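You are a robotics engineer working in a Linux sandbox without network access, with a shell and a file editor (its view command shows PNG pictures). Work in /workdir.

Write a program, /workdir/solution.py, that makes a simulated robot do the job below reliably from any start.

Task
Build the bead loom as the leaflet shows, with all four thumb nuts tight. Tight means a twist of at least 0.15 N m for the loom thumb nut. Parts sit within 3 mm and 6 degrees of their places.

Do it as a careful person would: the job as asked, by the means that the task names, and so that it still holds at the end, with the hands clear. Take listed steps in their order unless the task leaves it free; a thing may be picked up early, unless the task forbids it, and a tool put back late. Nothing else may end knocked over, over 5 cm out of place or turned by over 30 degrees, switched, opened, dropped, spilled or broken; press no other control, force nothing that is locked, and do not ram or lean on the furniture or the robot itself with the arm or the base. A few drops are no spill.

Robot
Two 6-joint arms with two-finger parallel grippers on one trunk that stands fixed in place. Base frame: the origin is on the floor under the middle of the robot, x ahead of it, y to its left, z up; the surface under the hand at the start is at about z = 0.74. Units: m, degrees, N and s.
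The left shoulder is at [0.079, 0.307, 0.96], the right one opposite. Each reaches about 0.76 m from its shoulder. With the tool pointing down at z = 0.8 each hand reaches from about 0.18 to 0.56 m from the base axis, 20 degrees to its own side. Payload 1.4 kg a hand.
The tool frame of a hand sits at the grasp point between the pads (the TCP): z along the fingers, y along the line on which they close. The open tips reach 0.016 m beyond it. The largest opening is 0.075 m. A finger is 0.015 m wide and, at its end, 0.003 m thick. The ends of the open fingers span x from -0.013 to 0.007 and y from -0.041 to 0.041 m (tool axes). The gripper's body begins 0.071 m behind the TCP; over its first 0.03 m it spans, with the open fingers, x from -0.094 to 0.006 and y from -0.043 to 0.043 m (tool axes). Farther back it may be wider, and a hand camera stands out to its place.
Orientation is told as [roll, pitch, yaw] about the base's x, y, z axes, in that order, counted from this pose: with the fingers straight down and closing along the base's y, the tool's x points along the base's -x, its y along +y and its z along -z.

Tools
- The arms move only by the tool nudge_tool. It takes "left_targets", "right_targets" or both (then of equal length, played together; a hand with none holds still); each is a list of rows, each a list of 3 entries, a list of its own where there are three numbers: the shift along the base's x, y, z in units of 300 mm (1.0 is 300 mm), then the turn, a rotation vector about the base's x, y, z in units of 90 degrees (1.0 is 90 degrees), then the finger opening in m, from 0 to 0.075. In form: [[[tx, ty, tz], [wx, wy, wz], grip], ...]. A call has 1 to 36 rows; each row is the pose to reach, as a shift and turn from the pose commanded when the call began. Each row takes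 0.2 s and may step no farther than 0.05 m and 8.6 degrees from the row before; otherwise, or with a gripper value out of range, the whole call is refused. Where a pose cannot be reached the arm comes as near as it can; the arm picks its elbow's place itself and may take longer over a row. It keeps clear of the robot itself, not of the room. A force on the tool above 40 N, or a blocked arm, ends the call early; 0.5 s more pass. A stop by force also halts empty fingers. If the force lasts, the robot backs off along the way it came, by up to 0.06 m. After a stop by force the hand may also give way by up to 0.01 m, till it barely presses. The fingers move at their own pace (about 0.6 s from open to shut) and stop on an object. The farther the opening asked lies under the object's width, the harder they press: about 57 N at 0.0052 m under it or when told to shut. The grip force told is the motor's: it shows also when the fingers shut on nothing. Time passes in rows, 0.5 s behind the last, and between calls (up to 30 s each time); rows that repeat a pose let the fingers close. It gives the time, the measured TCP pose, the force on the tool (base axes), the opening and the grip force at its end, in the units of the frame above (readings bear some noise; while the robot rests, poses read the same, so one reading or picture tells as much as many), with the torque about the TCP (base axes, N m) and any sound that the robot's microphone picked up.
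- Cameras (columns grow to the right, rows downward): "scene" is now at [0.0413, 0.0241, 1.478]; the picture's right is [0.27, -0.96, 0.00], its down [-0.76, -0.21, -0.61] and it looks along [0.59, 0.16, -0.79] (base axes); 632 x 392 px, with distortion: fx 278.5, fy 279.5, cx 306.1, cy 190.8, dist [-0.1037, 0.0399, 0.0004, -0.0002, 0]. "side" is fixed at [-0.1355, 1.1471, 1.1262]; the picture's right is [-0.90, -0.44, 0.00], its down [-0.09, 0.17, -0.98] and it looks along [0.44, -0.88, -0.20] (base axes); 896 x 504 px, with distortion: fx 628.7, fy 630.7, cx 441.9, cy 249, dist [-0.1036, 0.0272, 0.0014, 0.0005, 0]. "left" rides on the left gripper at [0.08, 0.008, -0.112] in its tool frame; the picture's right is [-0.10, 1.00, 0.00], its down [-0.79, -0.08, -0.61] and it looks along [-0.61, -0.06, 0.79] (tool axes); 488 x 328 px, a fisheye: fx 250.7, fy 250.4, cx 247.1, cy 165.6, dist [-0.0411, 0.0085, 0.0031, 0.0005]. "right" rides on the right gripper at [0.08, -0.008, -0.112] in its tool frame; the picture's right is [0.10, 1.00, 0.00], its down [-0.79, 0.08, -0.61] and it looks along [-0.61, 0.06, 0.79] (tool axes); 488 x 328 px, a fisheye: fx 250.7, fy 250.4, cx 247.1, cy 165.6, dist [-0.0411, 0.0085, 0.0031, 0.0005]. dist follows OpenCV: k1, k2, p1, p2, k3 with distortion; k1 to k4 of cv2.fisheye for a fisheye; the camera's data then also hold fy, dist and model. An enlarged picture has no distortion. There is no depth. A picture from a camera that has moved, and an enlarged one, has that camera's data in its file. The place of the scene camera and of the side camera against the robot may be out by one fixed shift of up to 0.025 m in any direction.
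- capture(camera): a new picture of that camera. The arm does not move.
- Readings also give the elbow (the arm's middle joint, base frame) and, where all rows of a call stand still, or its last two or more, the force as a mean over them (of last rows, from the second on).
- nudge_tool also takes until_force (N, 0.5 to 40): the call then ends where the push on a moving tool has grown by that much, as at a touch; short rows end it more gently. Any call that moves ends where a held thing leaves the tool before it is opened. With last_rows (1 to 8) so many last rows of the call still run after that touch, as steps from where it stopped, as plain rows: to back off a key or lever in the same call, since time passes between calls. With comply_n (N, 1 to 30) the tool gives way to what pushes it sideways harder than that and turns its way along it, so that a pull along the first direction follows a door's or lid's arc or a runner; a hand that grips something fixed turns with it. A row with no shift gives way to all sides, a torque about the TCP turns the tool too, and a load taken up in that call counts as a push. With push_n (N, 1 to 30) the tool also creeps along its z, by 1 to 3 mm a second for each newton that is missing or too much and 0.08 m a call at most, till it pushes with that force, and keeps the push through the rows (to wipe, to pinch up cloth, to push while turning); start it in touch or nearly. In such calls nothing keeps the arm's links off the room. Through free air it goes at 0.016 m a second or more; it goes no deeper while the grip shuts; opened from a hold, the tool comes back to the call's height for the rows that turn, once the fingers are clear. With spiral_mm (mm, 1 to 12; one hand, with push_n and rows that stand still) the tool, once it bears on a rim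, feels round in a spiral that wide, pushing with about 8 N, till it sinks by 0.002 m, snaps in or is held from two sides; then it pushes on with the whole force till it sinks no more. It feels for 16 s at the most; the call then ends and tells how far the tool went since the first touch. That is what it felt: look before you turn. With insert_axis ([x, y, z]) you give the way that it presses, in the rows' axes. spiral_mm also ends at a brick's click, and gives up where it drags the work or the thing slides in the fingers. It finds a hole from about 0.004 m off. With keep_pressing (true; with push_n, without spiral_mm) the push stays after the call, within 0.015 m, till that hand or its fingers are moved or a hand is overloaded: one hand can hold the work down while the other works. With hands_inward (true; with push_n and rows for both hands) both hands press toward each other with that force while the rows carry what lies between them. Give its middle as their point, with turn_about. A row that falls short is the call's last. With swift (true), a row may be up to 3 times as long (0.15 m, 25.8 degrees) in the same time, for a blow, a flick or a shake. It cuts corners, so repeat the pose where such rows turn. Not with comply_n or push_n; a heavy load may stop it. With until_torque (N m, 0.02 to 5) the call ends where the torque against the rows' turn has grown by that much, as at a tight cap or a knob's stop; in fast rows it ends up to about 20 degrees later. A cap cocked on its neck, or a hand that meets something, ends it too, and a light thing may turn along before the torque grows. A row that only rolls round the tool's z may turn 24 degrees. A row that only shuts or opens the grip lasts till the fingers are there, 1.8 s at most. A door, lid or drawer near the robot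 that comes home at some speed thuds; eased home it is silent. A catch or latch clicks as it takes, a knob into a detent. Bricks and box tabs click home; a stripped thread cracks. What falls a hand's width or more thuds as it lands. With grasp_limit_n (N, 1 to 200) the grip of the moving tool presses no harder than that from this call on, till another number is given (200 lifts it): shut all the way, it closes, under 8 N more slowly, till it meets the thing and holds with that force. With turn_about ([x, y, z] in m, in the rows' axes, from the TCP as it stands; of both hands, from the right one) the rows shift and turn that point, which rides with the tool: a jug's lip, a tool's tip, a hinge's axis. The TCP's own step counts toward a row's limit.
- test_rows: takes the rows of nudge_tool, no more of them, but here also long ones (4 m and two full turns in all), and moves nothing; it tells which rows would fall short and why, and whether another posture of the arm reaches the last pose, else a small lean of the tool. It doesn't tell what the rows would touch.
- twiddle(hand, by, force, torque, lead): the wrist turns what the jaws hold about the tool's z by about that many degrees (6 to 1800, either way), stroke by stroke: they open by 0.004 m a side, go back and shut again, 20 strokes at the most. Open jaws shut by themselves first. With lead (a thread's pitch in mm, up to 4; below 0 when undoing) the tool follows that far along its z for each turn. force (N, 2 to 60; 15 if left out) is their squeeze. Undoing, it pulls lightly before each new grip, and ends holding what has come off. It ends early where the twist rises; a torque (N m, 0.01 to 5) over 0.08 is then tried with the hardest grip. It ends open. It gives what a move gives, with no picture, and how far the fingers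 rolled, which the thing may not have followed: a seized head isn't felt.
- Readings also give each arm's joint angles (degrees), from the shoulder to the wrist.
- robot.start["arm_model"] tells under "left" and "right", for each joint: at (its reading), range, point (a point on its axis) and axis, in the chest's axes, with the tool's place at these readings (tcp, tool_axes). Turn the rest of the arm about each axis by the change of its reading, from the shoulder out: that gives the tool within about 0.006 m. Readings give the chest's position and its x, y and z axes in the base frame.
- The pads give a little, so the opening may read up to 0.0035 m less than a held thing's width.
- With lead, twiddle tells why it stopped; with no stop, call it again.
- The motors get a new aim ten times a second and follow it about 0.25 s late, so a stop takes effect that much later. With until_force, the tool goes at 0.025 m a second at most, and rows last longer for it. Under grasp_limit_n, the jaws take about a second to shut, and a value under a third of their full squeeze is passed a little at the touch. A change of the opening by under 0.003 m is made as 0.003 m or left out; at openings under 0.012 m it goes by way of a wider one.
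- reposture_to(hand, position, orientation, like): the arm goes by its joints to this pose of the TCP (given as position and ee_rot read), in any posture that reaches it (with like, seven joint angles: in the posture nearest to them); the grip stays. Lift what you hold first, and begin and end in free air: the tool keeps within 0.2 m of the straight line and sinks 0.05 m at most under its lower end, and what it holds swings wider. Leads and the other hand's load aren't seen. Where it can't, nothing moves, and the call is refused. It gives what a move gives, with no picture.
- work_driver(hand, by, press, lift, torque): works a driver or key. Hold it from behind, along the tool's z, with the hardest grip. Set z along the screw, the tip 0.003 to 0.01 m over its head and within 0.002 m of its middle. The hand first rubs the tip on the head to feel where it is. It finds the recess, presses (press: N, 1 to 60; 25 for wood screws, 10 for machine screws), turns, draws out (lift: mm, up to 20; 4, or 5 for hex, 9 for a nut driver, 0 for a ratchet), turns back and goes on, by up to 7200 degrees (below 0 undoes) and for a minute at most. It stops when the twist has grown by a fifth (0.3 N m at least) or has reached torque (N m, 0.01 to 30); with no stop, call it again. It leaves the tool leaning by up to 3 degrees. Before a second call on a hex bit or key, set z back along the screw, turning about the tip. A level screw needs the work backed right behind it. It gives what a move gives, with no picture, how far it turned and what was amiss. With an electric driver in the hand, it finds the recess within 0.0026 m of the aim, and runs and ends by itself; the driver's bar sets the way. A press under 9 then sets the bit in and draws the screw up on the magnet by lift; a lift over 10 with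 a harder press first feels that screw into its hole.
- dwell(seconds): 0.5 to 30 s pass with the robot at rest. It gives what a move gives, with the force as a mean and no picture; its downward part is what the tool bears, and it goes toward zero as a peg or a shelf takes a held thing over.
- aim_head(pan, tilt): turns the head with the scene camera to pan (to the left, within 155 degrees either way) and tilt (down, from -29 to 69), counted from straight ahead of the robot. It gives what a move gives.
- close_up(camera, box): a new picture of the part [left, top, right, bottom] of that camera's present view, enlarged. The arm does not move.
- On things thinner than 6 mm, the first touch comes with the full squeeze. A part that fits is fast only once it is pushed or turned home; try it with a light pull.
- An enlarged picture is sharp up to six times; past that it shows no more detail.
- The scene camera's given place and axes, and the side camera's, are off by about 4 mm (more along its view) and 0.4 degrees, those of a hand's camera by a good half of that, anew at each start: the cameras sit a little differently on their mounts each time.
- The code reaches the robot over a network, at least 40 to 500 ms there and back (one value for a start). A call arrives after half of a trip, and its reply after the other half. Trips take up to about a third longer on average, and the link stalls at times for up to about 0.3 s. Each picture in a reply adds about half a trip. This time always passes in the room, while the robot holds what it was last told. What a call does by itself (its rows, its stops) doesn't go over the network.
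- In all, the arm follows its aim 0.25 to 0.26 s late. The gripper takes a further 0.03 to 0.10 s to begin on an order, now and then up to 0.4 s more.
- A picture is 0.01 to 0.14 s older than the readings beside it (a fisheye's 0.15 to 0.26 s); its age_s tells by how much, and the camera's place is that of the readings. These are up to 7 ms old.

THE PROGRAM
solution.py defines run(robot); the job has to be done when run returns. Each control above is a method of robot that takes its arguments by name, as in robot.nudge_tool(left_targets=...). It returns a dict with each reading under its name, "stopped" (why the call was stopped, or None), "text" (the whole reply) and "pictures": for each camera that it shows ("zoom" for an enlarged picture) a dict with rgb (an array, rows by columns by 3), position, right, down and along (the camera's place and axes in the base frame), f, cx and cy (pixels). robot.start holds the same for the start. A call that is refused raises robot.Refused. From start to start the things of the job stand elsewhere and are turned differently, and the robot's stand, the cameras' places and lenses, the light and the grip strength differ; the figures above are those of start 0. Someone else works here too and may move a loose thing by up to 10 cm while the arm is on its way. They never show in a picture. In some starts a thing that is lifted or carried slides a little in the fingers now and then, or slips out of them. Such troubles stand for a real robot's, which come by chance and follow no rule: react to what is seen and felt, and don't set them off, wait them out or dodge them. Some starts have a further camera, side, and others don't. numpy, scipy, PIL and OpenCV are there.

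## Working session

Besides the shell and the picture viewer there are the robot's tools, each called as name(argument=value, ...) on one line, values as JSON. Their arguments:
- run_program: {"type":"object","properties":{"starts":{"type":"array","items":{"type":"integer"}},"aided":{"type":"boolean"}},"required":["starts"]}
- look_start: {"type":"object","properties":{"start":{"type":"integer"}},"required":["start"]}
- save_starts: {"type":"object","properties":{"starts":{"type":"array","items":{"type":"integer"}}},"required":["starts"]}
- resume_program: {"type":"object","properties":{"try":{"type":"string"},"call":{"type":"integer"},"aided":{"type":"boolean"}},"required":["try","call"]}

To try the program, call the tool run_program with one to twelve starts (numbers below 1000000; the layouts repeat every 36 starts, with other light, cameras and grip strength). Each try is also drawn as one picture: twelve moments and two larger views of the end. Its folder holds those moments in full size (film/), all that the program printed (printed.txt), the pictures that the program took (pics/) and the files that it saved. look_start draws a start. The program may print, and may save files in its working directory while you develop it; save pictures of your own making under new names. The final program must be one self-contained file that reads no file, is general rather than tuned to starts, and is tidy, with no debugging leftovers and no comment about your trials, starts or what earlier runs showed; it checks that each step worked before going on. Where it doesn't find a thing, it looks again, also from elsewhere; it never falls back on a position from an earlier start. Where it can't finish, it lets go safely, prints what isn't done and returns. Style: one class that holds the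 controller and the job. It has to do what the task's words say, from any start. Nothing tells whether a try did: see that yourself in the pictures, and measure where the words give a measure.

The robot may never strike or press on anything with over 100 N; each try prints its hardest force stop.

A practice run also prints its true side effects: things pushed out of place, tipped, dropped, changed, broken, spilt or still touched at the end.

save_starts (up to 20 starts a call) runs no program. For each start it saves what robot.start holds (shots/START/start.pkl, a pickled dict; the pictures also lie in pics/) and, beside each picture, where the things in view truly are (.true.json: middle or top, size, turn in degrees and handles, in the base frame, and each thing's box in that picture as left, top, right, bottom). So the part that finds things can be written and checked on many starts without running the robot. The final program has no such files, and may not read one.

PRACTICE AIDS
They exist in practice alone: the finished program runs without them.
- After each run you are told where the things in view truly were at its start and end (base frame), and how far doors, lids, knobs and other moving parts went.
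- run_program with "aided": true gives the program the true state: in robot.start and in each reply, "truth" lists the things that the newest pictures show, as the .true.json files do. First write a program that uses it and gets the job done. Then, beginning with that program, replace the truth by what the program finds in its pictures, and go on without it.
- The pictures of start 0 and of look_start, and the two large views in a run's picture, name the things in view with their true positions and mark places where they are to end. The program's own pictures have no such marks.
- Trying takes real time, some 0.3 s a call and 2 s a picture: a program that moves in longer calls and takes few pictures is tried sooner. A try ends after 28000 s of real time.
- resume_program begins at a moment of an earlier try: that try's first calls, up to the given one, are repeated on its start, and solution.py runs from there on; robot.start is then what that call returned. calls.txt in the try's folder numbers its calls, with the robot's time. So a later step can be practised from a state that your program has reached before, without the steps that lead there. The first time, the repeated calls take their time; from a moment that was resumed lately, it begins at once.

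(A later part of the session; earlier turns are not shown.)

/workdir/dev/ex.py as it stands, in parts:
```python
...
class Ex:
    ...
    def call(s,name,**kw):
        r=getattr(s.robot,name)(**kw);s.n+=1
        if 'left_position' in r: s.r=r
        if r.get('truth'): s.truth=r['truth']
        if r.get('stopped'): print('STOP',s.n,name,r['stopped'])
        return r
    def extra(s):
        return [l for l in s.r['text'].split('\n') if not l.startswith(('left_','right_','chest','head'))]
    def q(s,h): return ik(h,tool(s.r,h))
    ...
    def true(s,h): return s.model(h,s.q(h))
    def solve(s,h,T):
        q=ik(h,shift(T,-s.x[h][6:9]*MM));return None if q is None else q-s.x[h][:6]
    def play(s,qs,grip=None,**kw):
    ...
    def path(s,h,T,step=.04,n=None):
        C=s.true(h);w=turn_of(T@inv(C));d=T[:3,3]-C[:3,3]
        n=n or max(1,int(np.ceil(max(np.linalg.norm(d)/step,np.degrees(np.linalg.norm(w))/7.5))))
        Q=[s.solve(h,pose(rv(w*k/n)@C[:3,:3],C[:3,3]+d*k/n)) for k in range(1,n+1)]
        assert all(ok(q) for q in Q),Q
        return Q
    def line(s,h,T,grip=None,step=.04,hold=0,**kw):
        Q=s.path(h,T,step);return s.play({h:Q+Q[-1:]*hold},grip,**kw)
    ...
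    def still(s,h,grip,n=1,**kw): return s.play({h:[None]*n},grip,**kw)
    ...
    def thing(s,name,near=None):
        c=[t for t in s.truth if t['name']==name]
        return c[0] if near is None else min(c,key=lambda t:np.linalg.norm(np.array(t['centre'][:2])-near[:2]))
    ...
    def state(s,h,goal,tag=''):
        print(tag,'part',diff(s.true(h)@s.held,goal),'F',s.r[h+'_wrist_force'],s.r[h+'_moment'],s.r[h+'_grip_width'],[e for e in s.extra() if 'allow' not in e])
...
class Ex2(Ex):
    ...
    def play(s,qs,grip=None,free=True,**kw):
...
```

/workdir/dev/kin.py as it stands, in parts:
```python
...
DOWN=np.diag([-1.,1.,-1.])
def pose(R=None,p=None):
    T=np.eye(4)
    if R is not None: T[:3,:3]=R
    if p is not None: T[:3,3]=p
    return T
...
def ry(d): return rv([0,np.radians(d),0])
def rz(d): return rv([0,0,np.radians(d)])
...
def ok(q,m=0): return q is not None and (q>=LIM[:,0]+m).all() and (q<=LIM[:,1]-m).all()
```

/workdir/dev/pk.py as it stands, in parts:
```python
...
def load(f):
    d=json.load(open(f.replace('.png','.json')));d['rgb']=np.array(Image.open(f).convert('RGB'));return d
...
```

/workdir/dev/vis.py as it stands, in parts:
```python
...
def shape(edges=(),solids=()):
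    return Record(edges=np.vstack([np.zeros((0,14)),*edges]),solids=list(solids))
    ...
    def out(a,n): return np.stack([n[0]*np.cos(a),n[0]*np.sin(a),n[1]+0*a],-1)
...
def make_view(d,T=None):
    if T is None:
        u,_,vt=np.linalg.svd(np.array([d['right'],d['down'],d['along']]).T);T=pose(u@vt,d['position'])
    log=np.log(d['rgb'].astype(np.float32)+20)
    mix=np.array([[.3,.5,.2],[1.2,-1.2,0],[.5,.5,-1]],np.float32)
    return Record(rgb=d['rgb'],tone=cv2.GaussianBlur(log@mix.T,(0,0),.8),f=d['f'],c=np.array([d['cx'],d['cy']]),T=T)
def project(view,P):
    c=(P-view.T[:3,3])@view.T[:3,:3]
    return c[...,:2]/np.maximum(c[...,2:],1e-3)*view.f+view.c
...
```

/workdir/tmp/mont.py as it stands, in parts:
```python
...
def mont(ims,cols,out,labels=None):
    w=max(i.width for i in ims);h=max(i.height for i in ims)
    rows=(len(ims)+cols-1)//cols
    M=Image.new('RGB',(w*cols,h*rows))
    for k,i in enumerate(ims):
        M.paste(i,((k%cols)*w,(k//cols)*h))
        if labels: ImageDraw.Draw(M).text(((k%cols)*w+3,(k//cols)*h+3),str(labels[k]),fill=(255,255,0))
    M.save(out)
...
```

```bash
cd /workdir; cat dev/ex.py; cat solution.py
```

```text
"""experiment controller (aided)"""
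import pickle,time
from models import *
from kin import *
from PIL import Image
from scipy.optimize import least_squares
np.set_printoptions(precision=2,suppress=True,linewidth=200)
def diff(A,B): return np.r_[(A[:3,3]-B[:3,3])*1000,np.degrees(turn_of(A@inv(B)))]
def shift(T,d): return pose(T[:3,:3],T[:3,3]+d)
def tr(*p): return pose(None,np.array(p)*MM)
def finger_wires(w):
    A,B,C,D,E,F=(4.4,0,17),(-8.9,0,16.1),(-38.8,0,-30),(6.1,2.2,16.2),(6.1,7.2,-12),(6.2,18.85,-40);e=[]
    for s in (-1,1):
        for a,b in ((A,B),(B,C),(A,D),(D,E),(E,F)):
            a,b=[(np.array(q)+[0,w*500+.4,0])*[1,s,1] for q in (a,b)]
            e.append(line(a,b,(1,0,0),(0,0,-1),.6))
    return shape(e)
def hand_solids(w):
    y=w*500
    return [box((-100,12),(-60,60),(-130,-62))]+[solid([(x,s*(y+t),z) for x,z,ts in ((-10,17,(-.5,4)),(7.5,17,(-.5,4)),(7.5,-62,(-.5,28)),(-64,-62,(-.5,28))) for t in ts]) for s in (-1,1)]
def aimp(p,yaw=0,tilt=0): return pose(rz(yaw)@ry(-tilt)@DOWN,p)
class Ex:
    def __init__(s,robot):
        s.robot=robot;s.r=robot.start;s.n=0;s.truth=s.r.get('truth');s.k=0
        s.lens=dict(s.r['pictures']) if s.r.get('pictures') else {}
        s.grip={h:.075 for h in SIDE};s.x={h:np.zeros(9) for h in SIDE};s.obs={h:[] for h in SIDE}
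        if 'left' in s.lens:
            s.nom={h:inv(tool(s.r,h))@make_view(s.lens[h]).T for h in SIDE};s.mount=dict(s.nom);s.head=make_view(s.lens['scene']).T
    def save(s,f): pickle.dump({k:v for k,v in vars(s).items() if k not in ('robot','r')},open(f,'wb'))
    def load(s,f): vars(s).update(pickle.load(open(f,'rb')))
    def call(s,name,**kw):
        r=getattr(s.robot,name)(**kw);s.n+=1
        if 'left_position' in r: s.r=r
        if r.get('truth'): s.truth=r['truth']
        if r.get('stopped'): print('STOP',s.n,name,r['stopped'])
        return r
    def extra(s):
        return [l for l in s.r['text'].split('\n') if not l.startswith(('left_','right_','chest','head'))]
    def q(s,h): return ik(h,tool(s.r,h))
    def model(s,h,q,x=None):
        x=s.x[h] if x is None else x
        return shift(fk(h,q+x[:6]),x[6:9]*MM)
    def true(s,h): return s.model(h,s.q(h))
    def solve(s,h,T):
        q=ik(h,shift(T,-s.x[h][6:9]*MM));return None if q is None else q-s.x[h][:6]
    def play(s,qs,grip=None,**kw):
        rows={}
        for h,Q in qs.items():
            C=tool(s.r,h)
            if grip is not None: s.grip[h]=grip
            rows[h]=[fk(h,q)if q is not None else C for q in Q],C
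        n=len(Q)
        for i in range(0,n,36):
            a={}
            for h,(Ts,C) in rows.items():
                if i: C=Ts[i-1]
                a[h+'_targets']=[[list((T[:3,3]-C[:3,3])/.3),list(turn_of(T@inv(C))/(np.pi/2)),s.grip[h]] for T in Ts[i:i+36]]
            r=s.call('nudge_tool',**a,**kw)
            if r['stopped']: break
        return r
    def path(s,h,T,step=.04,n=None):
        C=s.true(h);w=turn_of(T@inv(C));d=T[:3,3]-C[:3,3]
        n=n or max(1,int(np.ceil(max(np.linalg.norm(d)/step,np.degrees(np.linalg.norm(w))/7.5))))
        Q=[s.solve(h,pose(rv(w*k/n)@C[:3,:3],C[:3,3]+d*k/n)) for k in range(1,n+1)]
        assert all(ok(q) for q in Q),Q
        return Q
    def line(s,h,T,grip=None,step=.04,hold=0,**kw):
        Q=s.path(h,T,step);return s.play({h:Q+Q[-1:]*hold},grip,**kw)
    def jmove(s,h,T,grip=None,hold=1):
        q0=s.q(h);q1=s.solve(h,T);assert ok(q1),q1
        for n in range(1,200):
            Q=[q0+(q1-q0)*k/n for k in range(n+1)];Ts=[fk(h,q) for q in Q]
            if all(np.linalg.norm(a[:3,3]-b[:3,3])<.048 and np.linalg.norm(turn_of(a@inv(b)))<np.radians(8.3) for a,b in zip(Ts,Ts[1:])): break
        return s.play({h:Q[1:]+[q1]*hold},grip)
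    def still(s,h,grip,n=1,**kw): return s.play({h:[None]*n},grip,**kw)
    def settle(s,h,T,tol=.4,n=5,verbose=False):
        for k in range(n):
            e=diff(T,s.true(h))
            if verbose: print('   settle',k,e)
            if np.linalg.norm(e[:3])<tol and np.linalg.norm(e[3:])<.4: break
            s.line(h,T)
    def look(s,h,P=None,box=None):
        if box is None:
            T=s.true(h)@s.mount[h] if h in SIDE else s.head if h=='scene' else make_view(s.lens[h]).T
            d=s.lens[h];c=apply(inv(T),P);x=c[:,:2]/c[:,2:];r=np.linalg.norm(x,axis=1,keepdims=True)
            if d['model']=='fisheye': x=x/r*np.arctan(r);r=np.arctan(r)
            u=x*(1+d['dist'][0]*r**2+d['dist'][1]*r**4)*d['f']+[d['cx'],d['cy']];H,W=d['rgb'].shape[:2]
            box=np.clip(np.r_[u.min(0),u.max(0)],0,[W,H,W,H])
        v=make_view(s.call('close_up',camera=h,box=[float(b) for b in box])['pictures']['zoom'])
        if h in SIDE:
            v.q=ik(h,v.T@inv(s.nom[h]));v.tool=s.model(h,v.q);v.T=v.tool@s.mount[h]
            v.hand=placed(shape(solids=hand_solids(s.r[h+'_grip_width'])),v.tool).solids
        return v
    def show(s,v,items=(),others=(),tag=''):
        s.k+=1;Image.fromarray(draw(v,items,others)).save(f'v{s.k:03d}{tag}.png')
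    def fingers(s,h):
        s.still(h,.04)
        v=s.look(h,box=[160,90,334,250]);v.T=s.nom[h]
        g=np.log(v.rgb.astype(np.float32)+20).mean(2);lo=np.percentile(g,15)
        v.tone=cv2.GaussianBlur(np.dstack([np.clip(g,lo+.25,lo+.8),0*g,0*g]).astype(np.float32),(0,0),.8)
        W=finger_wires(s.r[h+'_grip_width']);sp=[.003]*3+[.005]*3
        f=fit([v],W,np.eye(4),sp,start=4,T=slide(v,W,[np.eye(4)],30,scale=2)[0][1])
        s.mount[h]=inv(f.T)@s.nom[h];print('fingers',h,diff(f.T,np.eye(4)),round(f.score,2));s.show(v,[(W,f.T)])
    def find(s,v,sh,T,spread,reach=0,others=(),turns=(0,)):
        oth=list(others)+getattr(v,'hand',[]);c=[T]
        if reach: c+=[T for _,T in slide(v,sh,[moved(T,np.radians([0,0,0,a,b,g])) for a in turns for b in turns for g in turns],reach,oth,scale=2)[:3]]
        f=max((fit([v],sh,T,spread,oth,start=5,T=T1) for T1 in c),key=lambda r:r.gain)
        s.show(v,[(sh,f.T)],oth);return f
    def learn(s,h,v,f,Tw):
        s.obs[h].append((v.q,inv(v.tool)@f.T,Tw,inv(f.H)))
        def res(x):
            out=[x/([1.2]*3+[4]*3+[3]*3)]
            for q,rel,Tw,C in s.obs[h]:
                L=np.linalg.cholesky(inv(C+np.diag(np.r_[[1e-3]*3,np.radians([.3]*3)]**2)))
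                out.append(diff(s.model(h,q,x)@rel,Tw)*np.r_[[MM]*3,[np.pi/180]*3]@L)
            return np.concatenate(out)
        R=least_squares(res,s.x[h],loss='soft_l1');s.x[h]=R.x
        print('learn',h,round(f.score,2),'seen',diff(f.T,Tw),'x',R.x)
    def thing(s,name,near=None):
        c=[t for t in s.truth if t['name']==name]
        return c[0] if near is None else min(c,key=lambda t:np.linalg.norm(np.array(t['centre'][:2])-near[:2]))
    def base(s):
        t=s.thing('loom base');return pose(rz(t['yaw']),t['centre'][:2]+[t['foot_top_z'][0]])
    def park(s,h): s.jmove(h,aimp([.19,.50,1.0],45) if h=='left' else aimp([.22,-.45,1.0],-30))
    def calibrate(s,h):
        s.fingers(h);Tb=s.base();sh=build('base');sd=SIDE[h]
        for k,(dx,dy,z,yaw,tilt) in enumerate([(-.06,.08,.93,-25,15),(-.03,.14,.90,-80,0),(-.08,.0,.90,10,10),(-.07,.07,.88,-40,10)]):
            T=aimp([min(Tb[0,3]+dx,.5),Tb[1,3]+sd*dy,z],sd*yaw,tilt)
            s.jmove(h,T,grip=.075,hold=2);v=s.look(h,box=[90,0,400,170])
            f=s.find(v,sh,Tb,[.02]*3+[.08]*3,40,turns=(-4,0,4) if k==0 else (0,))
            if f.score>.25: s.learn(h,v,f,Tb)
            else: print('bad',f.score)
        s.park(h)
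    def part(s,kind,near):
        t=s.thing(dict(rail='side rail',block='bearing block',nut='loom thumb nut',roller='warp roller',comb='spring comb',dish='seed bead dish',spool='thread spool')[kind],np.array(near))
        return pose(rz(t['yaw']+90*(kind in('roller','comb'))),t['centre'][:2]+[t['centre'][2] if kind=='roller' else t['foot_top_z'][0]])
    def around(s,h,T,x=(-30,30),y=(-30,30),z=(0,20)):
        return s.look(h,apply(T,np.array([(a,b,c) for a in x for b in y for c in z])*MM))
    def pick(s,h,kind,T,G,opening,**kw):
        sh=build(kind);H=shift(T@G,[0,0,.045]);s.jmove(h,shift(H,[0,0,.07]),grip=opening);s.line(h,H,hold=1)
        v=s.look(h,box=[120,0,370,200]);f=s.find(v,sh,T,[.004,.004,.002,.015,.015,.05 if kind in('rail','block','comb','roller') else .001],20)
        print('pick sees',kind,round(f.score,2),diff(f.T,T));T=f.T
        s.line(h,T@G,step=.015);s.settle(h,T@G,1,2);print(' at',diff(s.true(h),T@G),s.r[h+'_wrist_force'])
        s.still(h,0.,**kw);print(' grip',s.r[h+'_grip_width'],s.r[h+'_grip_force'],s.r[h+'_wrist_force'])
        s.held=inv(s.true(h))@T;s.held[1,3]=0
        s.line(h,shift(s.true(h),[0,0,.13]));print(' lifted',s.r[h+'_grip_width'],s.r[h+'_wrist_force'])
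    def hover(s,h,kind,goal,world,Tb,up,box=[90,0,400,190]):
        sh=build(kind);H=shift(goal,[0,0,up])@inv(s.held)
        s.line(h,H,hold=1);v=s.look(h,box=box);P=v.tool@s.held
        f=s.find(v,sh,P,[.002,.002,.002,.02,.02,.02]);print('held',round(f.score,2),diff(f.T,P));s.held=inv(v.tool)@f.T
        g=s.find(v,world,Tb,[.003]*3+[.01]*3,15,placed(sh,f.T).solids);print('world',round(g.score,2),diff(g.T,Tb))
        return g.T
    def state(s,h,goal,tag=''):
        print(tag,'part',diff(s.true(h)@s.held,goal),'F',s.r[h+'_wrist_force'],s.r[h+'_moment'],s.r[h+'_grip_width'],[e for e in s.extra() if 'allow' not in e])
FR=np.array([.16,.33,.3,.25,.22,.22])
class Ex2(Ex):
    def sync(s,h,slack=1.3):
        q=s.q(h)
        if not hasattr(s,'aim'): s.aim={}
        s.aim[h]=q+np.clip(s.aim.get(h,q)-q,-slack*FR,slack*FR)
    def play(s,qs,grip=None,free=True,**kw):
        out={}
        for h,Q in qs.items():
            if h not in getattr(s,'aim',{}): s.sync(h)
            at=s.q(h);a=s.aim[h];A=[a];G=grip if isinstance(grip,list) else [s.grip[h] if grip is None else grip]*len(Q);s.grip[h]=G[-1]
            for q in Q:
                if q is not None:
                    go=np.abs(q-at)>.06;a=np.where(go,q+FR*np.sign(q-at),np.clip(a,q-FR,q+FR));at=np.where(go,q,at)
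                A.append(a)
            out[h]=A,G
        for i in range(0,len(Q),36):
            a={}
            for h,(A,G) in out.items():
                C=fk(h,A[i]);Ts=[fk(h,q) for q in A[i+1:i+37]];s.aim[h]=A[i+len(Ts)]
                a[h+'_targets']=[[list((T[:3,3]-C[:3,3])/.3),list(turn_of(T@inv(C))/(np.pi/2)),g] for T,g in zip(Ts,G[i:])]
            r=s.call('nudge_tool',**a,**kw)
            if r['stopped']:
                for h in qs: s.aim[h]=s.q(h)
                break
        return r
import sys
sys.path.insert(0,'/workdir/dev')
from ex import *
def run(robot):
    s=Ex2(robot);s.load('/workdir/runs/012_start0/state.pkl');s.n=101;h='left';goal=s.goal
    C=s.true(h);axis=C[:3,3].copy()-[0,0,.001]
    def rep(tag,truth=True):
        if truth: s.call('capture',camera='scene')
        n=s.thing('loom thumb nut',goal[:3,3]);b=s.thing('loom base')
        print(tag,'tool',(s.true(h)[:3,3]-axis)*1000,'lag',s.aim[h]-s.q(h),'F',s.r[h+'_wrist_force'],s.r[h+'_moment'],s.r[h+'_grip_width'],s.r[h+'_grip_force'],[e[:40] for e in s.extra() if 'allow' not in e],n['centre'],n['yaw'],b['centre'],b['yaw'])
    def at(yaw,tilt): return pose(rz(yaw)@ry(-tilt)@DOWN,axis+[0,0,-.009+.0015*tilt/20])@tr(0,0,-9)
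    def arc(a,b,tilt,step,grip,**kw):
        n=int(np.ceil(abs(b-a)/step));Q=[s.solve(h,at(a+(b-a)*k/n,tilt)) for k in range(1,n+1)];assert all(ok(q) for q in Q)
        return s.play({h:Q},grip,swift=True,**kw)
    s.line(h,shift(C,[0,0,.006]));s.still(h,.032);s.line(h,shift(C,[0,0,.02]));s.sync(h,0);s.aim[h]=s.q(h)+FR*np.sign(s.q(h)-s.solve(h,C))
    s.line(h,at(-30,0));s.sync(h);hi,lo=65,-115
    arc(-30,hi,0,20,.032);s.sync(h)
    for k in range(16):
        tilt=0 if k<4 else 20
        if k==4: s.line(h,at(hi,tilt))
        rep('   ready',False)
        s.still(h,0.,grasp_limit_n=15)
        arc(hi,lo,tilt,18 if k%2 else 12,0.,until_torque=.12);rep(f'stroke {k}')
        stop=s.r['stopped'];yaw=np.degrees(np.arctan2(-s.true(h)[0,1],s.true(h)[1,1]))
        if stop: print(yaw);break
        s.still(h,.032);axis[2]-=.0004;arc(yaw,hi,tilt,20,.032)
    s.axis=axis;s.save('state.pkl');print('calls',s.n)
```

View /workdir/start0/pics/000_scene.png

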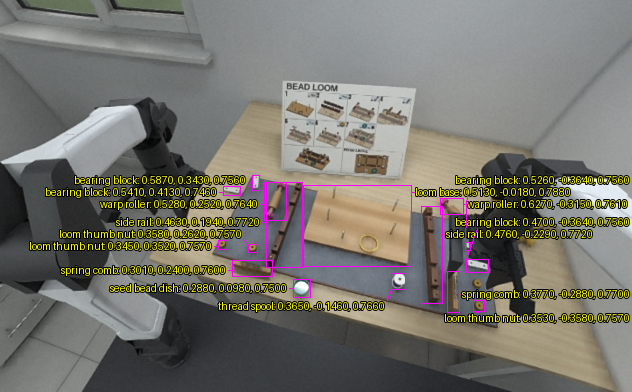

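```bash
cd /workdir; ls runs/016_start0 runs/007_start3 runs/007_start3/pics shots shots/0; python3 -c "
import pickle
d=pickle.load(open('runs/007_start3/pics.pkl','rb'))
for t,p,r,tr in d: print(t,p['rgb'].shape,p['f'],p['cx'],p['cy'],p['position'],p['along'])
for t in d[0][3]: print(t)
"; cat dev/pk.py; cat tmp/mont.py
```

```text
runs/007_start3:
calls.txt
film
film.png
log.pkl
pics
pics.pkl
printed.txt
solution.py

runs/007_start3/pics:
000_left.json
000_left.png
000_right.json
000_right.png
000_scene.json
000_scene.png
000_side.json
000_side.png
005_scene.json
005_scene.png
006_zoom.json
006_zoom.png
007_zoom.json
007_zoom.png
008_zoom.json
008_zoom.png
009_zoom.json
009_zoom.png
010_zoom.json
010_zoom.png
011_zoom.json
011_zoom.png

runs/016_start0:
calls.txt
film
film.png
pics
printed.txt
solution.py
state.pkl

shots:
0
1
10
11
12
13
14
15
16
17
18
19
2
3
4
5
6
7
8
9

shots/0:
pics
start.pkl
scene (392, 632, 3) 290.6 306.1 190.8 [0.0396 0.0044 1.4725] [ 0.5576  0.0291 -0.8296]
tile (389, 632, 3) 1005.5 -130.3 26.2 [0.0396 0.0044 1.4725] [ 0.5576  0.0291 -0.8296]
tile (389, 632, 3) 1030.0 366.0 43.2 [0.0396 0.0044 1.4725] [ 0.5576  0.0291 -0.8296]
tile (389, 632, 3) 1020.1 825.0 60.6 [0.0396 0.0044 1.4725] [ 0.5576  0.0291 -0.8296]
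tile (389, 632, 3) 1205.1 -150.6 307.9 [0.0396 0.0044 1.4725] [ 0.5576  0.0291 -0.8296]
tile (389, 632, 3) 1256.4 347.9 327.2 [0.0396 0.0044 1.4725] [ 0.5576  0.0291 -0.8296]
tile (389, 632, 3) 1226.7 815.2 343.3 [0.0396 0.0044 1.4725] [ 0.5576  0.0291 -0.8296]
{'name': 'loom base', 'centre': [0.58, 0.021, 0.788], 'size': [0.3, 0.184, 0.076], 'yaw': 100.0, 'tilt': 0, 'foot_top_z': [0.75, 0.826]}
{'name': 'side rail', 'centre': [0.513, 0.244, 0.772], 'size': [0.28, 0.018, 0.045], 'yaw': 0.0, 'tilt': 0, 'foot_top_z': [0.75, 0.795]}
{'name': 'warp roller', 'centre': [0.66, 0.42, 0.763], 'size': [0.029, 0.131, 0.029], 'yaw': -20.0, 'tilt': 9, 'foot_top_z': [0.744, 0.782]}
{'name': 'spring comb', 'centre': [0.441, 0.33, 0.77], 'size': [0.012, 0.108, 0.041], 'yaw': -38.0, 'tilt': 0, 'foot_top_z': [0.75, 0.79]}
{'name': 'side rail', 'centre': [0.513, -0.18, 0.772], 'size': [0.28, 0.018, 0.045], 'yaw': 0.0, 'tilt': 0, 'foot_top_z': [0.75, 0.795]}
{'name': 'warp roller', 'centre': [0.672, -0.226, 0.762], 'size': [0.029, 0.131, 0.029], 'yaw': 89.0, 'tilt': 7, 'foot_top_z': [0.74, 0.784]}
{'name': 'spring comb', 'centre': [0.427, -0.238, 0.77], 'size': [0.012, 0.108, 0.041], 'yaw': -90.0, 'tilt': 0, 'foot_top_z': [0.75, 0.79]}
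{'name': 'bearing block', 'centre': [0.662, 0.293, 0.756], 'size': [0.054, 0.018, 0.012], 'yaw': 53.0, 'tilt': 0, 'foot_top_z': [0.75, 0.762]}
{'name': 'bearing block', 'centre': [0.524, 0.351, 0.756], 'size': [0.054, 0.018, 0.012], 'yaw': 18.0, 'tilt': 0, 'foot_top_z': [0.75, 0.762]}
{'name': 'bearing block', 'centre': [0.52, -0.314, 0.756], 'size': [0.054, 0.018, 0.012], 'yaw': -90.0, 'tilt': 0, 'foot_top_z': [0.75, 0.762]}
{'name': 'bearing block', 'centre': [0.62, -0.315, 0.756], 'size': [0.054, 0.018, 0.012], 'yaw': -128.0, 'tilt': 0, 'foot_top_z': [0.75, 0.762]}
{'name': 'thread spool', 'centre': [0.408, -0.123, 0.766], 'size': [0.03, 0.03, 0.032], 'yaw': -90.0, 'tilt': 0, 'foot_top_z': [0.75, 0.782]}
{'name': 'seed bead dish', 'centre': [0.369, 0.19, 0.76], 'size': [0.044, 0.044, 0.02], 'yaw': 31.0, 'tilt': 0, 'foot_top_z': [0.75, 0.77]}
{'name': 'loom thumb nut', 'centre': [0.409, 0.435, 0.75], 'size': [0.021, 0.02, 0.014], 'yaw': -4.0, 'tilt': 90, 'foot_top_z': [0.737, 0.763]}
{'name': 'loom thumb nut', 'centre': [0.341, 0.42, 0.747], 'size': [0.021, 0.02, 0.014], 'yaw': -93.0, 'tilt': 0, 'foot_top_z': [0.74, 0.754]}
{'name': 'loom thumb nut', 'centre': [0.403, -0.308, 0.757], 'size': [0.021, 0.02, 0.014], 'yaw': 0.0, 'tilt': 0, 'foot_top_z': [0.75, 0.764]}
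import json,glob
from rb import *
from PIL import Image
def load(f):
    d=json.load(open(f.replace('.png','.json')));d['rgb']=np.array(Image.open(f).convert('RGB'));return d
def pnp(d,X,u):
    K=np.array([[d['f'],0,d['cx']],[0,d['f'],d['cy']],[0,0,1]])
    _,r,t=cv2.solvePnP(np.array(X,float),np.array(u,float),K,None,flags=cv2.SOLVEPNP_SQPNP)
    r,t=cv2.solvePnPRefineLM(np.array(X,float),np.array(u,float),K,None,r,t)
    T=np.linalg.inv(pose(rv(r.ravel()),t.ravel()))
    print('res',np.abs(Cam(d).proj(np.array(X,float),T)-u).max())
    return T
def onplane(d,T,u,ax,val):
    v=T[:3,:3]@[(u[0]-d['cx'])/d['f'],(u[1]-d['cy'])/d['f'],1]
    return (T[:3,3]+v*(val-T[ax,3])/v[ax]).round(1)
import sys,pickle,numpy as np
from PIL import Image, ImageDraw
def mont(ims,cols,out,labels=None):
    w=max(i.width for i in ims);h=max(i.height for i in ims)
    rows=(len(ims)+cols-1)//cols
    M=Image.new('RGB',(w*cols,h*rows))
    for k,i in enumerate(ims):
        M.paste(i,((k%cols)*w,(k//cols)*h))
        if labels: ImageDraw.Draw(M).text(((k%cols)*w+3,(k//cols)*h+3),str(labels[k]),fill=(255,255,0))
    M.save(out)
if __name__=='__main__':
    out=sys.argv[1];cols=int(sys.argv[2])
    mont([Image.open(f).convert('RGB') for f in sys.argv[3:]],cols,out,[f.split('/')[-1] for f in sys.argv[3:]])
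```

```bash
cd /workdir; cat > dev/data.py <<'E'
import pickle,glob
def survey(n):
    f=glob.glob(f'/workdir/runs/00[67]_start{n}/pics.pkl')[0]
    d=pickle.load(open(f,'rb'))
    return [p for t,p,r,tr in d if t=='scene'][0],[p for t,p,r,tr in d if t=='tile'],d[0][3],d[0][2]
ALL=[0,1,2,3,4,5,6,7,8,9,13,15,16,17,18,19]
E
cat > tmp/o1.py <<'E'
import sys;sys.path.insert(0,'dev')
from data import *
from vis import *
from PIL import Image
sys.path.insert(0,'tmp');from mont import mont
ims=[]
for n in map(int,sys.argv[1:]):
    sc,tiles,tr,r=survey(n)
    X,Y=np.meshgrid(np.arange(.82,.22,-.0012),np.arange(.6,-.52,-.0012),indexing='ij')
    P=np.dstack([X,Y,0*X+.755]);out=np.zeros(X.shape+(3,),np.uint8);best=np.zeros(X.shape)
    for t in tiles:
        v=make_view(t);u=project(v,P).astype(np.float32);H,W=v.rgb.shape[:2]
        m=np.minimum(np.minimum(u[...,0],W-u[...,0]),np.minimum(u[...,1],H-u[...,1]))
        im=cv2.remap(v.rgb,u,None,cv2.INTER_LINEAR);out[m>best]=im[m>best];best=np.maximum(best,m)
    ims.append(Image.fromarray(out))
mont(ims,2,'tmp/a.png',sys.argv[1:])
E
python3 tmp/o1.py 0 2 3 4 5 8
```

```text
(no output)
```

View /workdir/tmp/a.png

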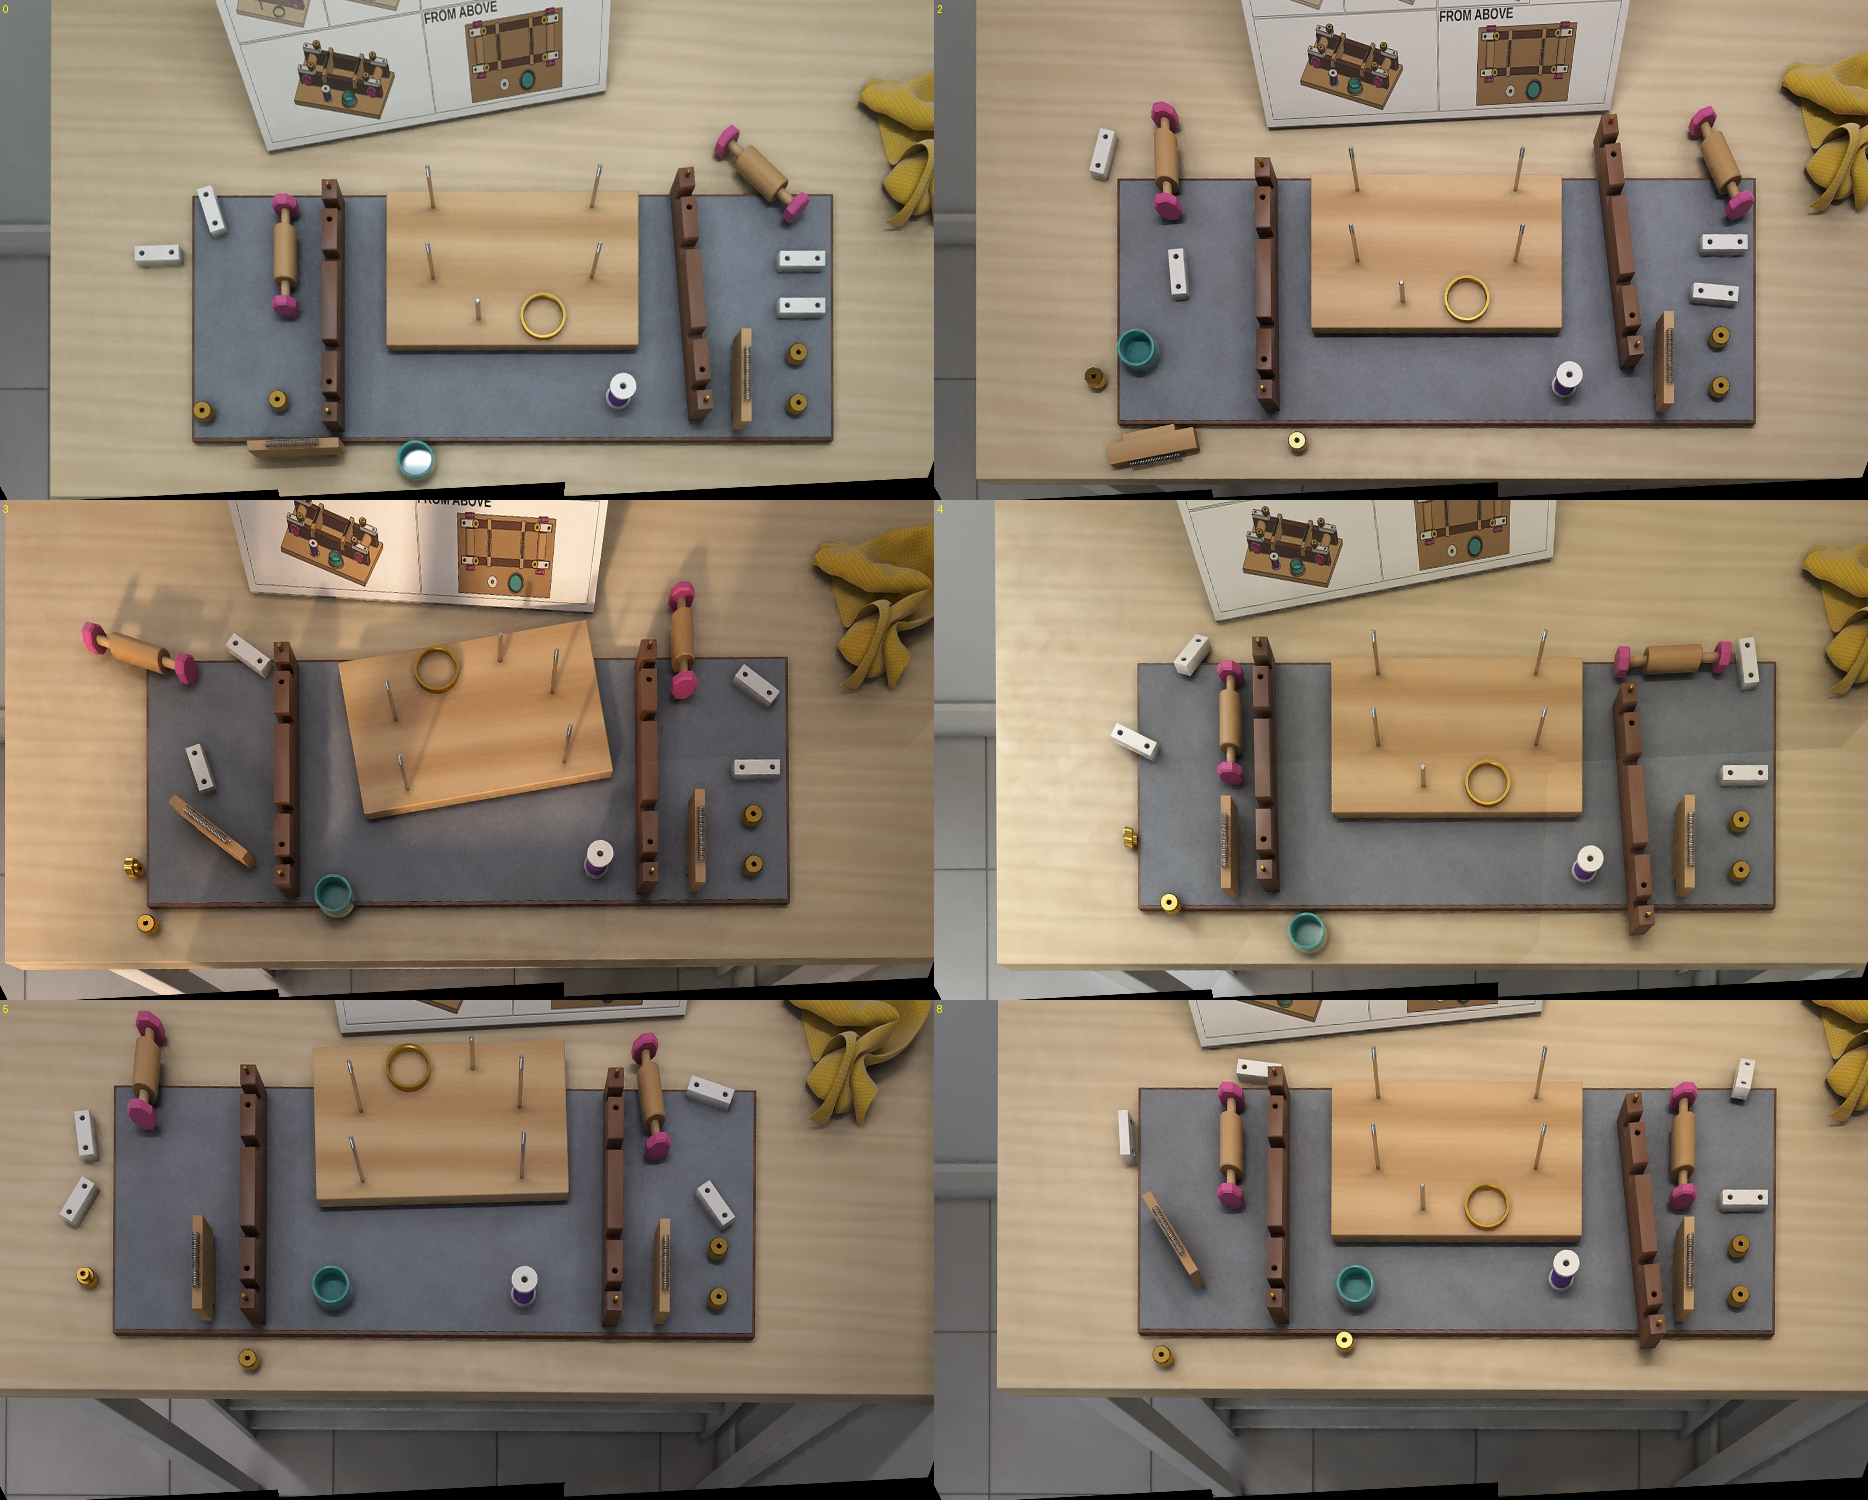

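```bash
cd /workdir; sed -i 's/-.0012/-.0016/g' tmp/o1.py; python3 tmp/o1.py 1 6 7 9 13 15 16 17 18 19
```

```text
(no output)
```

View /workdir/tmp/a.png

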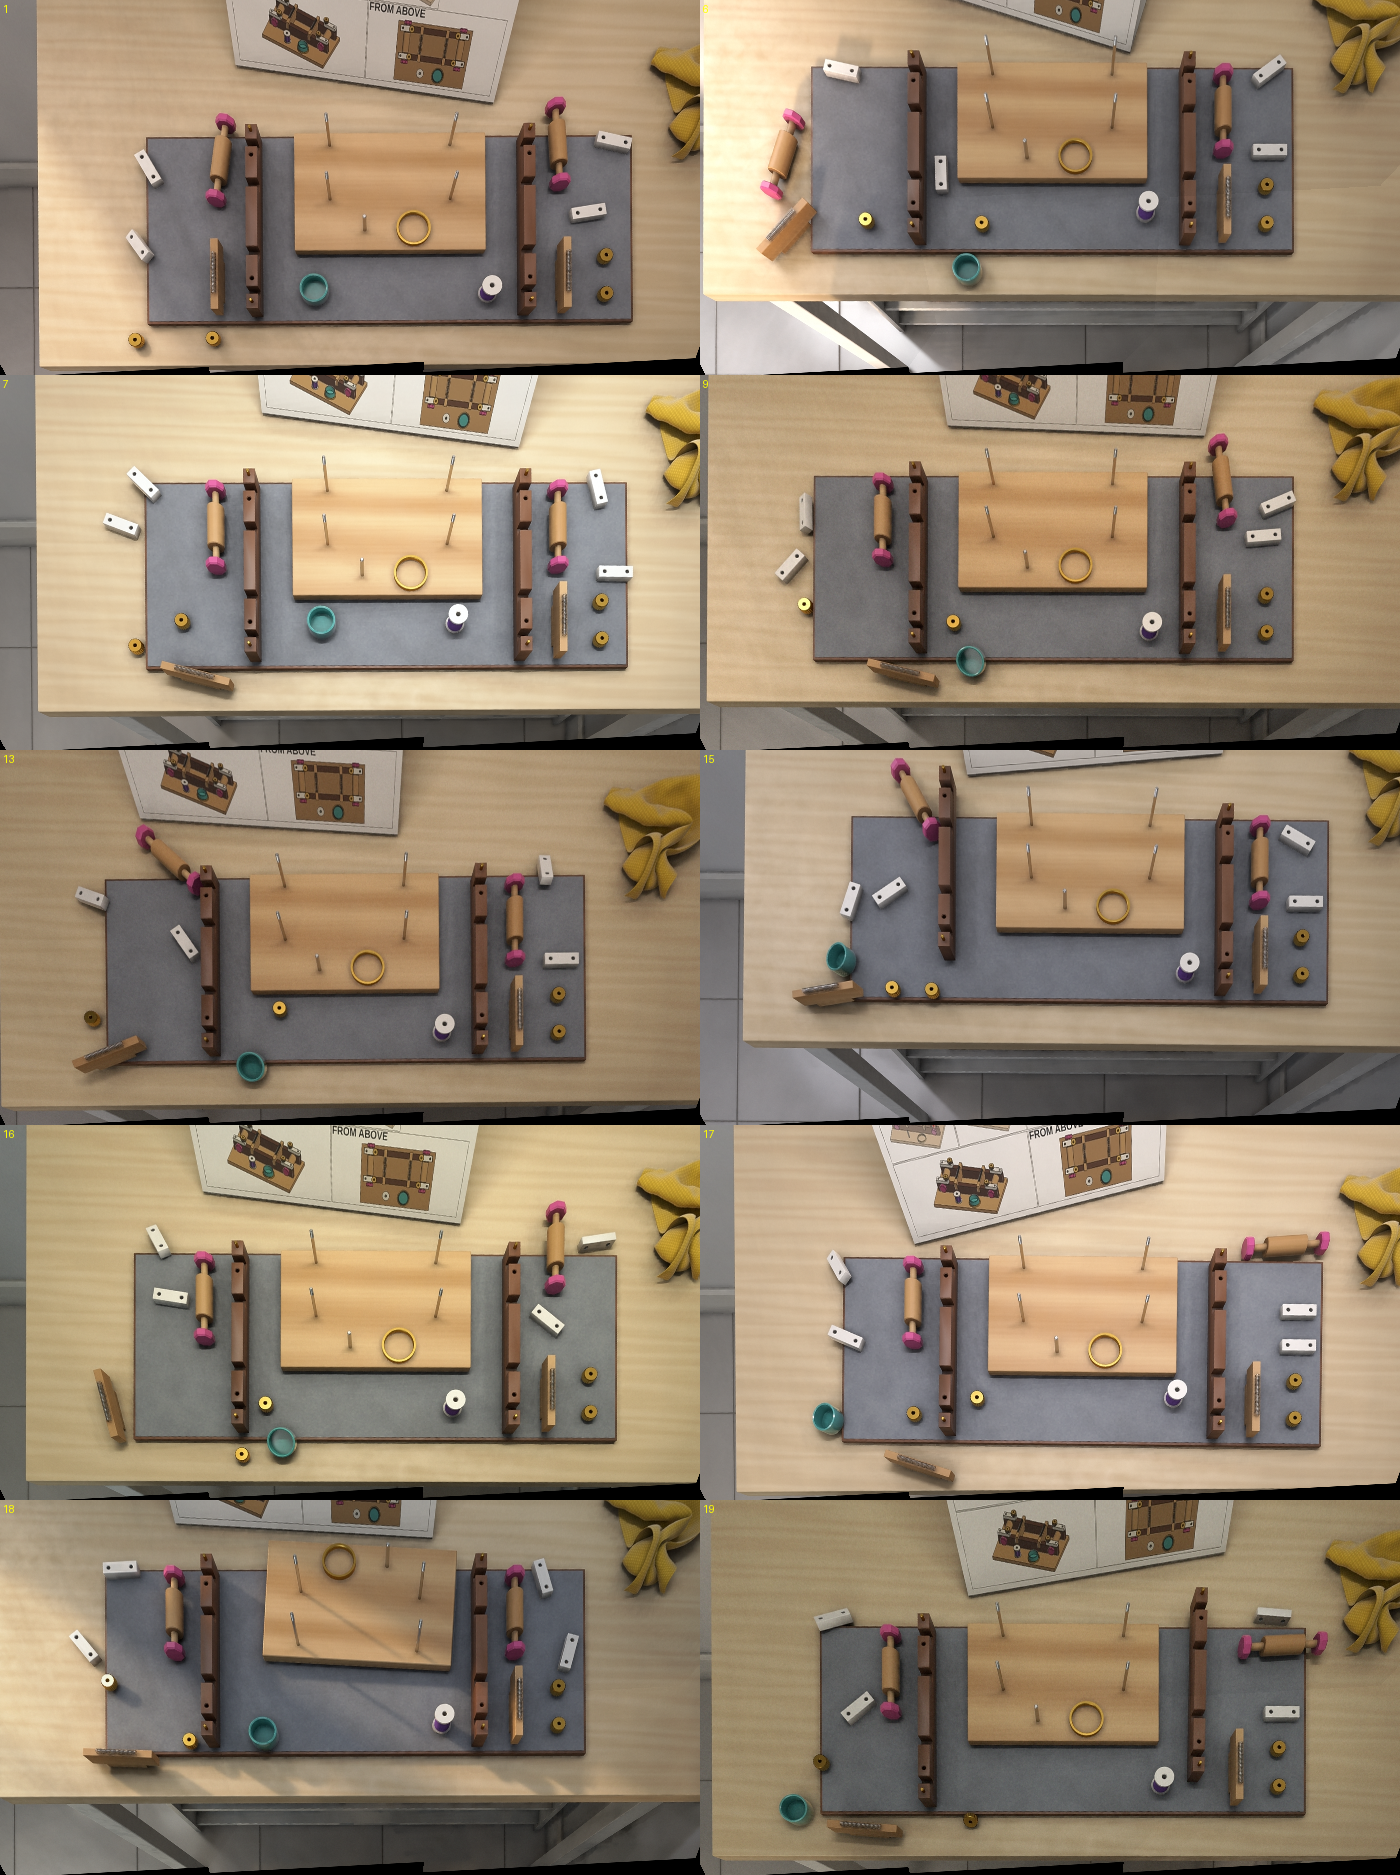

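```bash
cd /workdir; tail -5 runs/016_start0/calls.txt | cut -c1-200; tail -3 runs/016_start0/printed.txt; cat > solution.py <<'E'
import sys
sys.path.insert(0,'/workdir/dev')
from ex import *
def run(robot):
    s=Ex2(robot);s.load('/workdir/runs/016_start0/state.pkl');s.n=170;h='left';goal=s.goal
    axis=s.axis;s.aim[h]=s.q(h)
    def yaw(): return np.degrees(np.arctan2(-s.true(h)[0,1],s.true(h)[1,1]))
    def rep(tag):
        s.call('capture',camera='scene')
        n=s.thing('loom thumb nut',goal[:3,3]);b=s.thing('loom base')
        print(tag,round(yaw(),1),'lag',(s.aim[h]-s.q(h))[3:],'F',s.r[h+'_wrist_force'],s.r[h+'_moment'],s.r[h+'_grip_width'],s.r[h+'_grip_force'],[e[:40] for e in s.extra() if 'allow' not in e],n['yaw'],b['centre'][:2],b['yaw'])
    def at(yaw,tilt): return pose(rz(yaw)@ry(-tilt)@DOWN,axis+[0,0,-.009+.0015*tilt/20])@tr(0,0,-9)
    def arc(a,b,tilt,step,grip,**kw):
        n=int(np.ceil(abs(b-a)/step));Q=[s.solve(h,at(a+(b-a)*k/n,tilt)) for k in range(1,n+1)];assert all(ok(q) for q in Q)
        return s.play({h:Q},grip,**kw)
    rep('start')
    s.still(h,.032);arc(yaw(),20,20,8,.032);s.line(h,at(20,0));rep('open')
    s.still(h,0.,grasp_limit_n=200);rep('shut')
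    a=20
    for k in range(22):
        arc(a,a-5,0,2.5,0.);a-=5;rep(str(a))
E
```

```text
166 314.4 s nudge_tool
167 317.4 s nudge_tool
168 319.3 s nudge_tool
169 321.1 s nudge_tool
170 321.5 s capture
stroke 12 tool [-1.95 -2.6   1.76] lag [0. 0. 0. 0. 0. 0.] F [-2.2, 1.6, 0.0] [0.02, 0.02, -0.14] 0.0198 14.8 ['t: 321.1', 'stopped in row 3 (left hand): the torque'] [0.429, 0.121, 0.821] 73.0 [0.443, 0.027, 0.788] -89.0
37.0009702285996
calls 170
```

resume_program(try="016_start0", call=170, aided=true)

```text
start 0: the program ran to its end; ended at 370 s after 51 calls; force stops 0; side effects: loom nut is still touched; picture: runs/017_start0/film.png
truly, at the start (base frame, m): loom base middle [0.513, -0.018, 0.788], turned -90.0 degrees; side rail middle [0.463, 0.194, 0.772], turned 0.0 degrees; warp roller middle [0.528, 0.252, 0.764], turned -90.0 degrees; spring comb middle [0.301, 0.24, 0.76], turned -178.0 degrees; side rail middle [0.476, -0.229, 0.772], turned -175.0 degrees; warp roller middle [0.627, -0.315, 0.761], turned -50.0 degrees; spring comb middle [0.377, -0.288, 0.77], turned -90.0 degrees; bearing block middle [0.541, 0.413, 0.746], turned 92.0 degrees; bearing block middle [0.587, 0.343, 0.756], turned -162.0 degrees; bearing block middle [0.47, -0.364, 0.756], turned -90.0 degrees; bearing block middle [0.526, -0.364, 0.756], turned -90.0 degrees; thread spool middle [0.365, -0.146, 0.766], turned -11.0 degrees; seed bead dish middle [0.288, 0.098, 0.75], turned -58.0 degrees; loom thumb nut middle [0.345, 0.352, 0.757], turned -59.0 degrees; loom thumb nut middle [0.358, 0.262, 0.757], turned 79.0 degrees; loom thumb nut middle [0.353, -0.358, 0.757], turned 0.0 degrees
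truly, at the end (base frame, m): loom base middle [0.444, 0.027, 0.788], turned -89.0 degrees; side rail middle [0.432, 0.027, 0.788], turned -90.0 degrees; warp roller middle [0.528, 0.252, 0.764], turned -90.0 degrees; spring comb middle [0.301, 0.24, 0.76], turned -178.0 degrees; side rail middle [0.476, -0.229, 0.772], turned -175.0 degrees; warp roller middle [0.627, -0.315, 0.761], turned -50.0 degrees; spring comb middle [0.377, -0.288, 0.77], turned -90.0 degrees; bearing block middle [0.431, 0.139, 0.808], turned 90.0 degrees; bearing block middle [0.587, 0.343, 0.756], turned -162.0 degrees; bearing block middle [0.47, -0.364, 0.756], turned -90.0 degrees; bearing block middle [0.526, -0.364, 0.756], turned -90.0 degrees; thread spool middle [0.349, -0.143, 0.766], turned 7.0 degrees; seed bead dish middle [0.288, 0.098, 0.75], turned -58.0 degrees; loom thumb nut middle [0.345, 0.352, 0.757], turned -59.0 degrees; loom thumb nut middle [0.431, 0.121, 0.821], turned 25.0 degrees; loom thumb nut middle [0.353, -0.358, 0.757], turned 0.0 degrees
6.9 ['t: 332.1'] 65.0 [0.443, 0.027] -89.0
5 7.1 lag [-0.6   0.1  -2.35] F [-4.0, 0.6, 0.2] [-0.24, -0.16, 0.25] 0.0198 56.9 ['t: 334.0'] 60.0 [0.443, 0.027] -89.0
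0 2.5 lag [-0.63 -0.06 -2.62] F [0.9, 0.0, 1.1] [0.2, 0.13, 0.16] 0.0198 56.9 ['t: 335.8'] 56.0 [0.443, 0.027] -89.0
-5 -2.5 lag [-0.7   0.02 -2.7 ] F [-1.7, 0.1, 0.2] [0.1, 0.07, 0.28] 0.0198 57.2 ['t: 337.6'] 52.0 [0.443, 0.027] -89.0
-10 -7.8 lag [-0.31 -0.23 -2.34] F [0.3, 1.1, 0.4] [0.06, 0.09, 0.19] 0.0195 56.7 ['t: 339.5'] 52.0 [0.443, 0.027] -89.0
-15 -13.7 lag [-0.2  -0.44 -1.54] F [-1.3, 1.6, -0.2] [0.01, 0.09, 0.07] 0.0192 57.1 ['t: 341.4'] 52.0 [0.443, 0.027] -89.0
-20 -18.2 lag [-0.57 -0.29 -1.96] F [-1.4, -0.4, -0.1] [-0.1, 0.06, 0.14] 0.0192 57.2 ['t: 343.3'] 52.0 [0.443, 0.027] -89.0
-25 -22.1 lag [-0.42 -0.29 -2.93] F [-2.4, 1.8, 2.4] [-0.07, 0.13, 0.28] 0.0189 57.5 ['t: 345.2'] 51.0 [0.443, 0.027] -89.0
-30 -27.0 lag [-0.33 -0.16 -2.96] F [0.6, -0.6, 1.1] [0.07, 0.0, 0.26] 0.0189 57.0 ['t: 347.1'] 46.0 [0.443, 0.027] -89.0
-35 -31.5 lag [-0.38 -0.11 -3.38] F [0.9, -1.3, 2.1] [-0.04, -0.01, 0.38] 0.0189 56.9 ['t: 348.9'] 42.0 [0.443, 0.027] -89.0
-40 -36.2 lag [-0.17  0.23 -3.66] F [-2.9, 0.2, 0.2] [0.02, -0.17, 0.5] 0.0189 57.0 ['t: 350.8'] 38.0 [0.443, 0.027] -89.0
-45 -41.2 lag [ 0.33  0.13 -3.7 ] F [5.4, -2.3, 1.8] [-0.04, 0.31, 0.47] 0.0192 57.0 ['t: 352.9'] 34.0 [0.443, 0.027] -89.0
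-50 -46.0 lag [ 0.2  -0.16 -3.84] F [0.5, -0.5, -0.3] [-0.1, -0.07, 0.49] 0.0192 56.5 ['t: 354.7'] 30.0 [0.443, 0.027] -89.0
-55 -50.7 lag [ 0.33 -0.22 -4.12] F [4.9, -1.6, 1.5] [-0.05, 0.2, 0.6] 0.0192 57.6 ['t: 356.5'] 27.0 [0.444, 0.027] -89.0
-60 -55.9 lag [ 0.5  -0.16 -3.91] F [1.8, -1.1, 0.2] [-0.05, 0.22, 0.48] 0.0195 56.6 ['t: 358.3'] 27.0 [0.444, 0.027] -89.0
-65 -61.9 lag [ 0.27 -0.15 -2.97] F [2.3, -1.1, 1.3] [-0.17, 0.03, 0.37] 0.0198 57.0 ['t: 360.2'] 26.0 [0.444, 0.027] -89.0
-70 -67.4 lag [ 0.06  0.02 -2.56] F [3.6, -2.4, 0.7] [0.01, 0.16, 0.22] 0.0198 57.3 ['t: 362.0'] 26.0 [0.444, 0.027] -89.0
-75 -72.9 lag [ 0.32 -0.21 -2.06] F [1.7, -0.6, 1.0] [-0.24, 0.14, 0.15] 0.0195 56.9 ['t: 363.9'] 26.0 [0.444, 0.027] -89.0
-80 -78.6 lag [ 0.64  0.05 -1.34] F [2.6, -1.5, 0.5] [-0.03, 0.16, 0.11] 0.0192 57.0 ['t: 365.7'] 26.0 [0.444, 0.027] -89.0
-85 -82.8 lag [ 0.41  0.25 -2.25] F [1.1, 0.6, 1.2] [0.02, 0.16, 0.2] 0.0189 57.2 ['t: 367.5'] 26.0 [0.444, 0.027] -89.0
-90 -86.3 lag [ 0.87  0.34 -3.69] F [1.7, -1.5, 2.3] [-0.11, 0.27, 0.46] 0.0192 57.4 ['t: 369.2'] 25.0 [0.444, 0.027] -89.0
```

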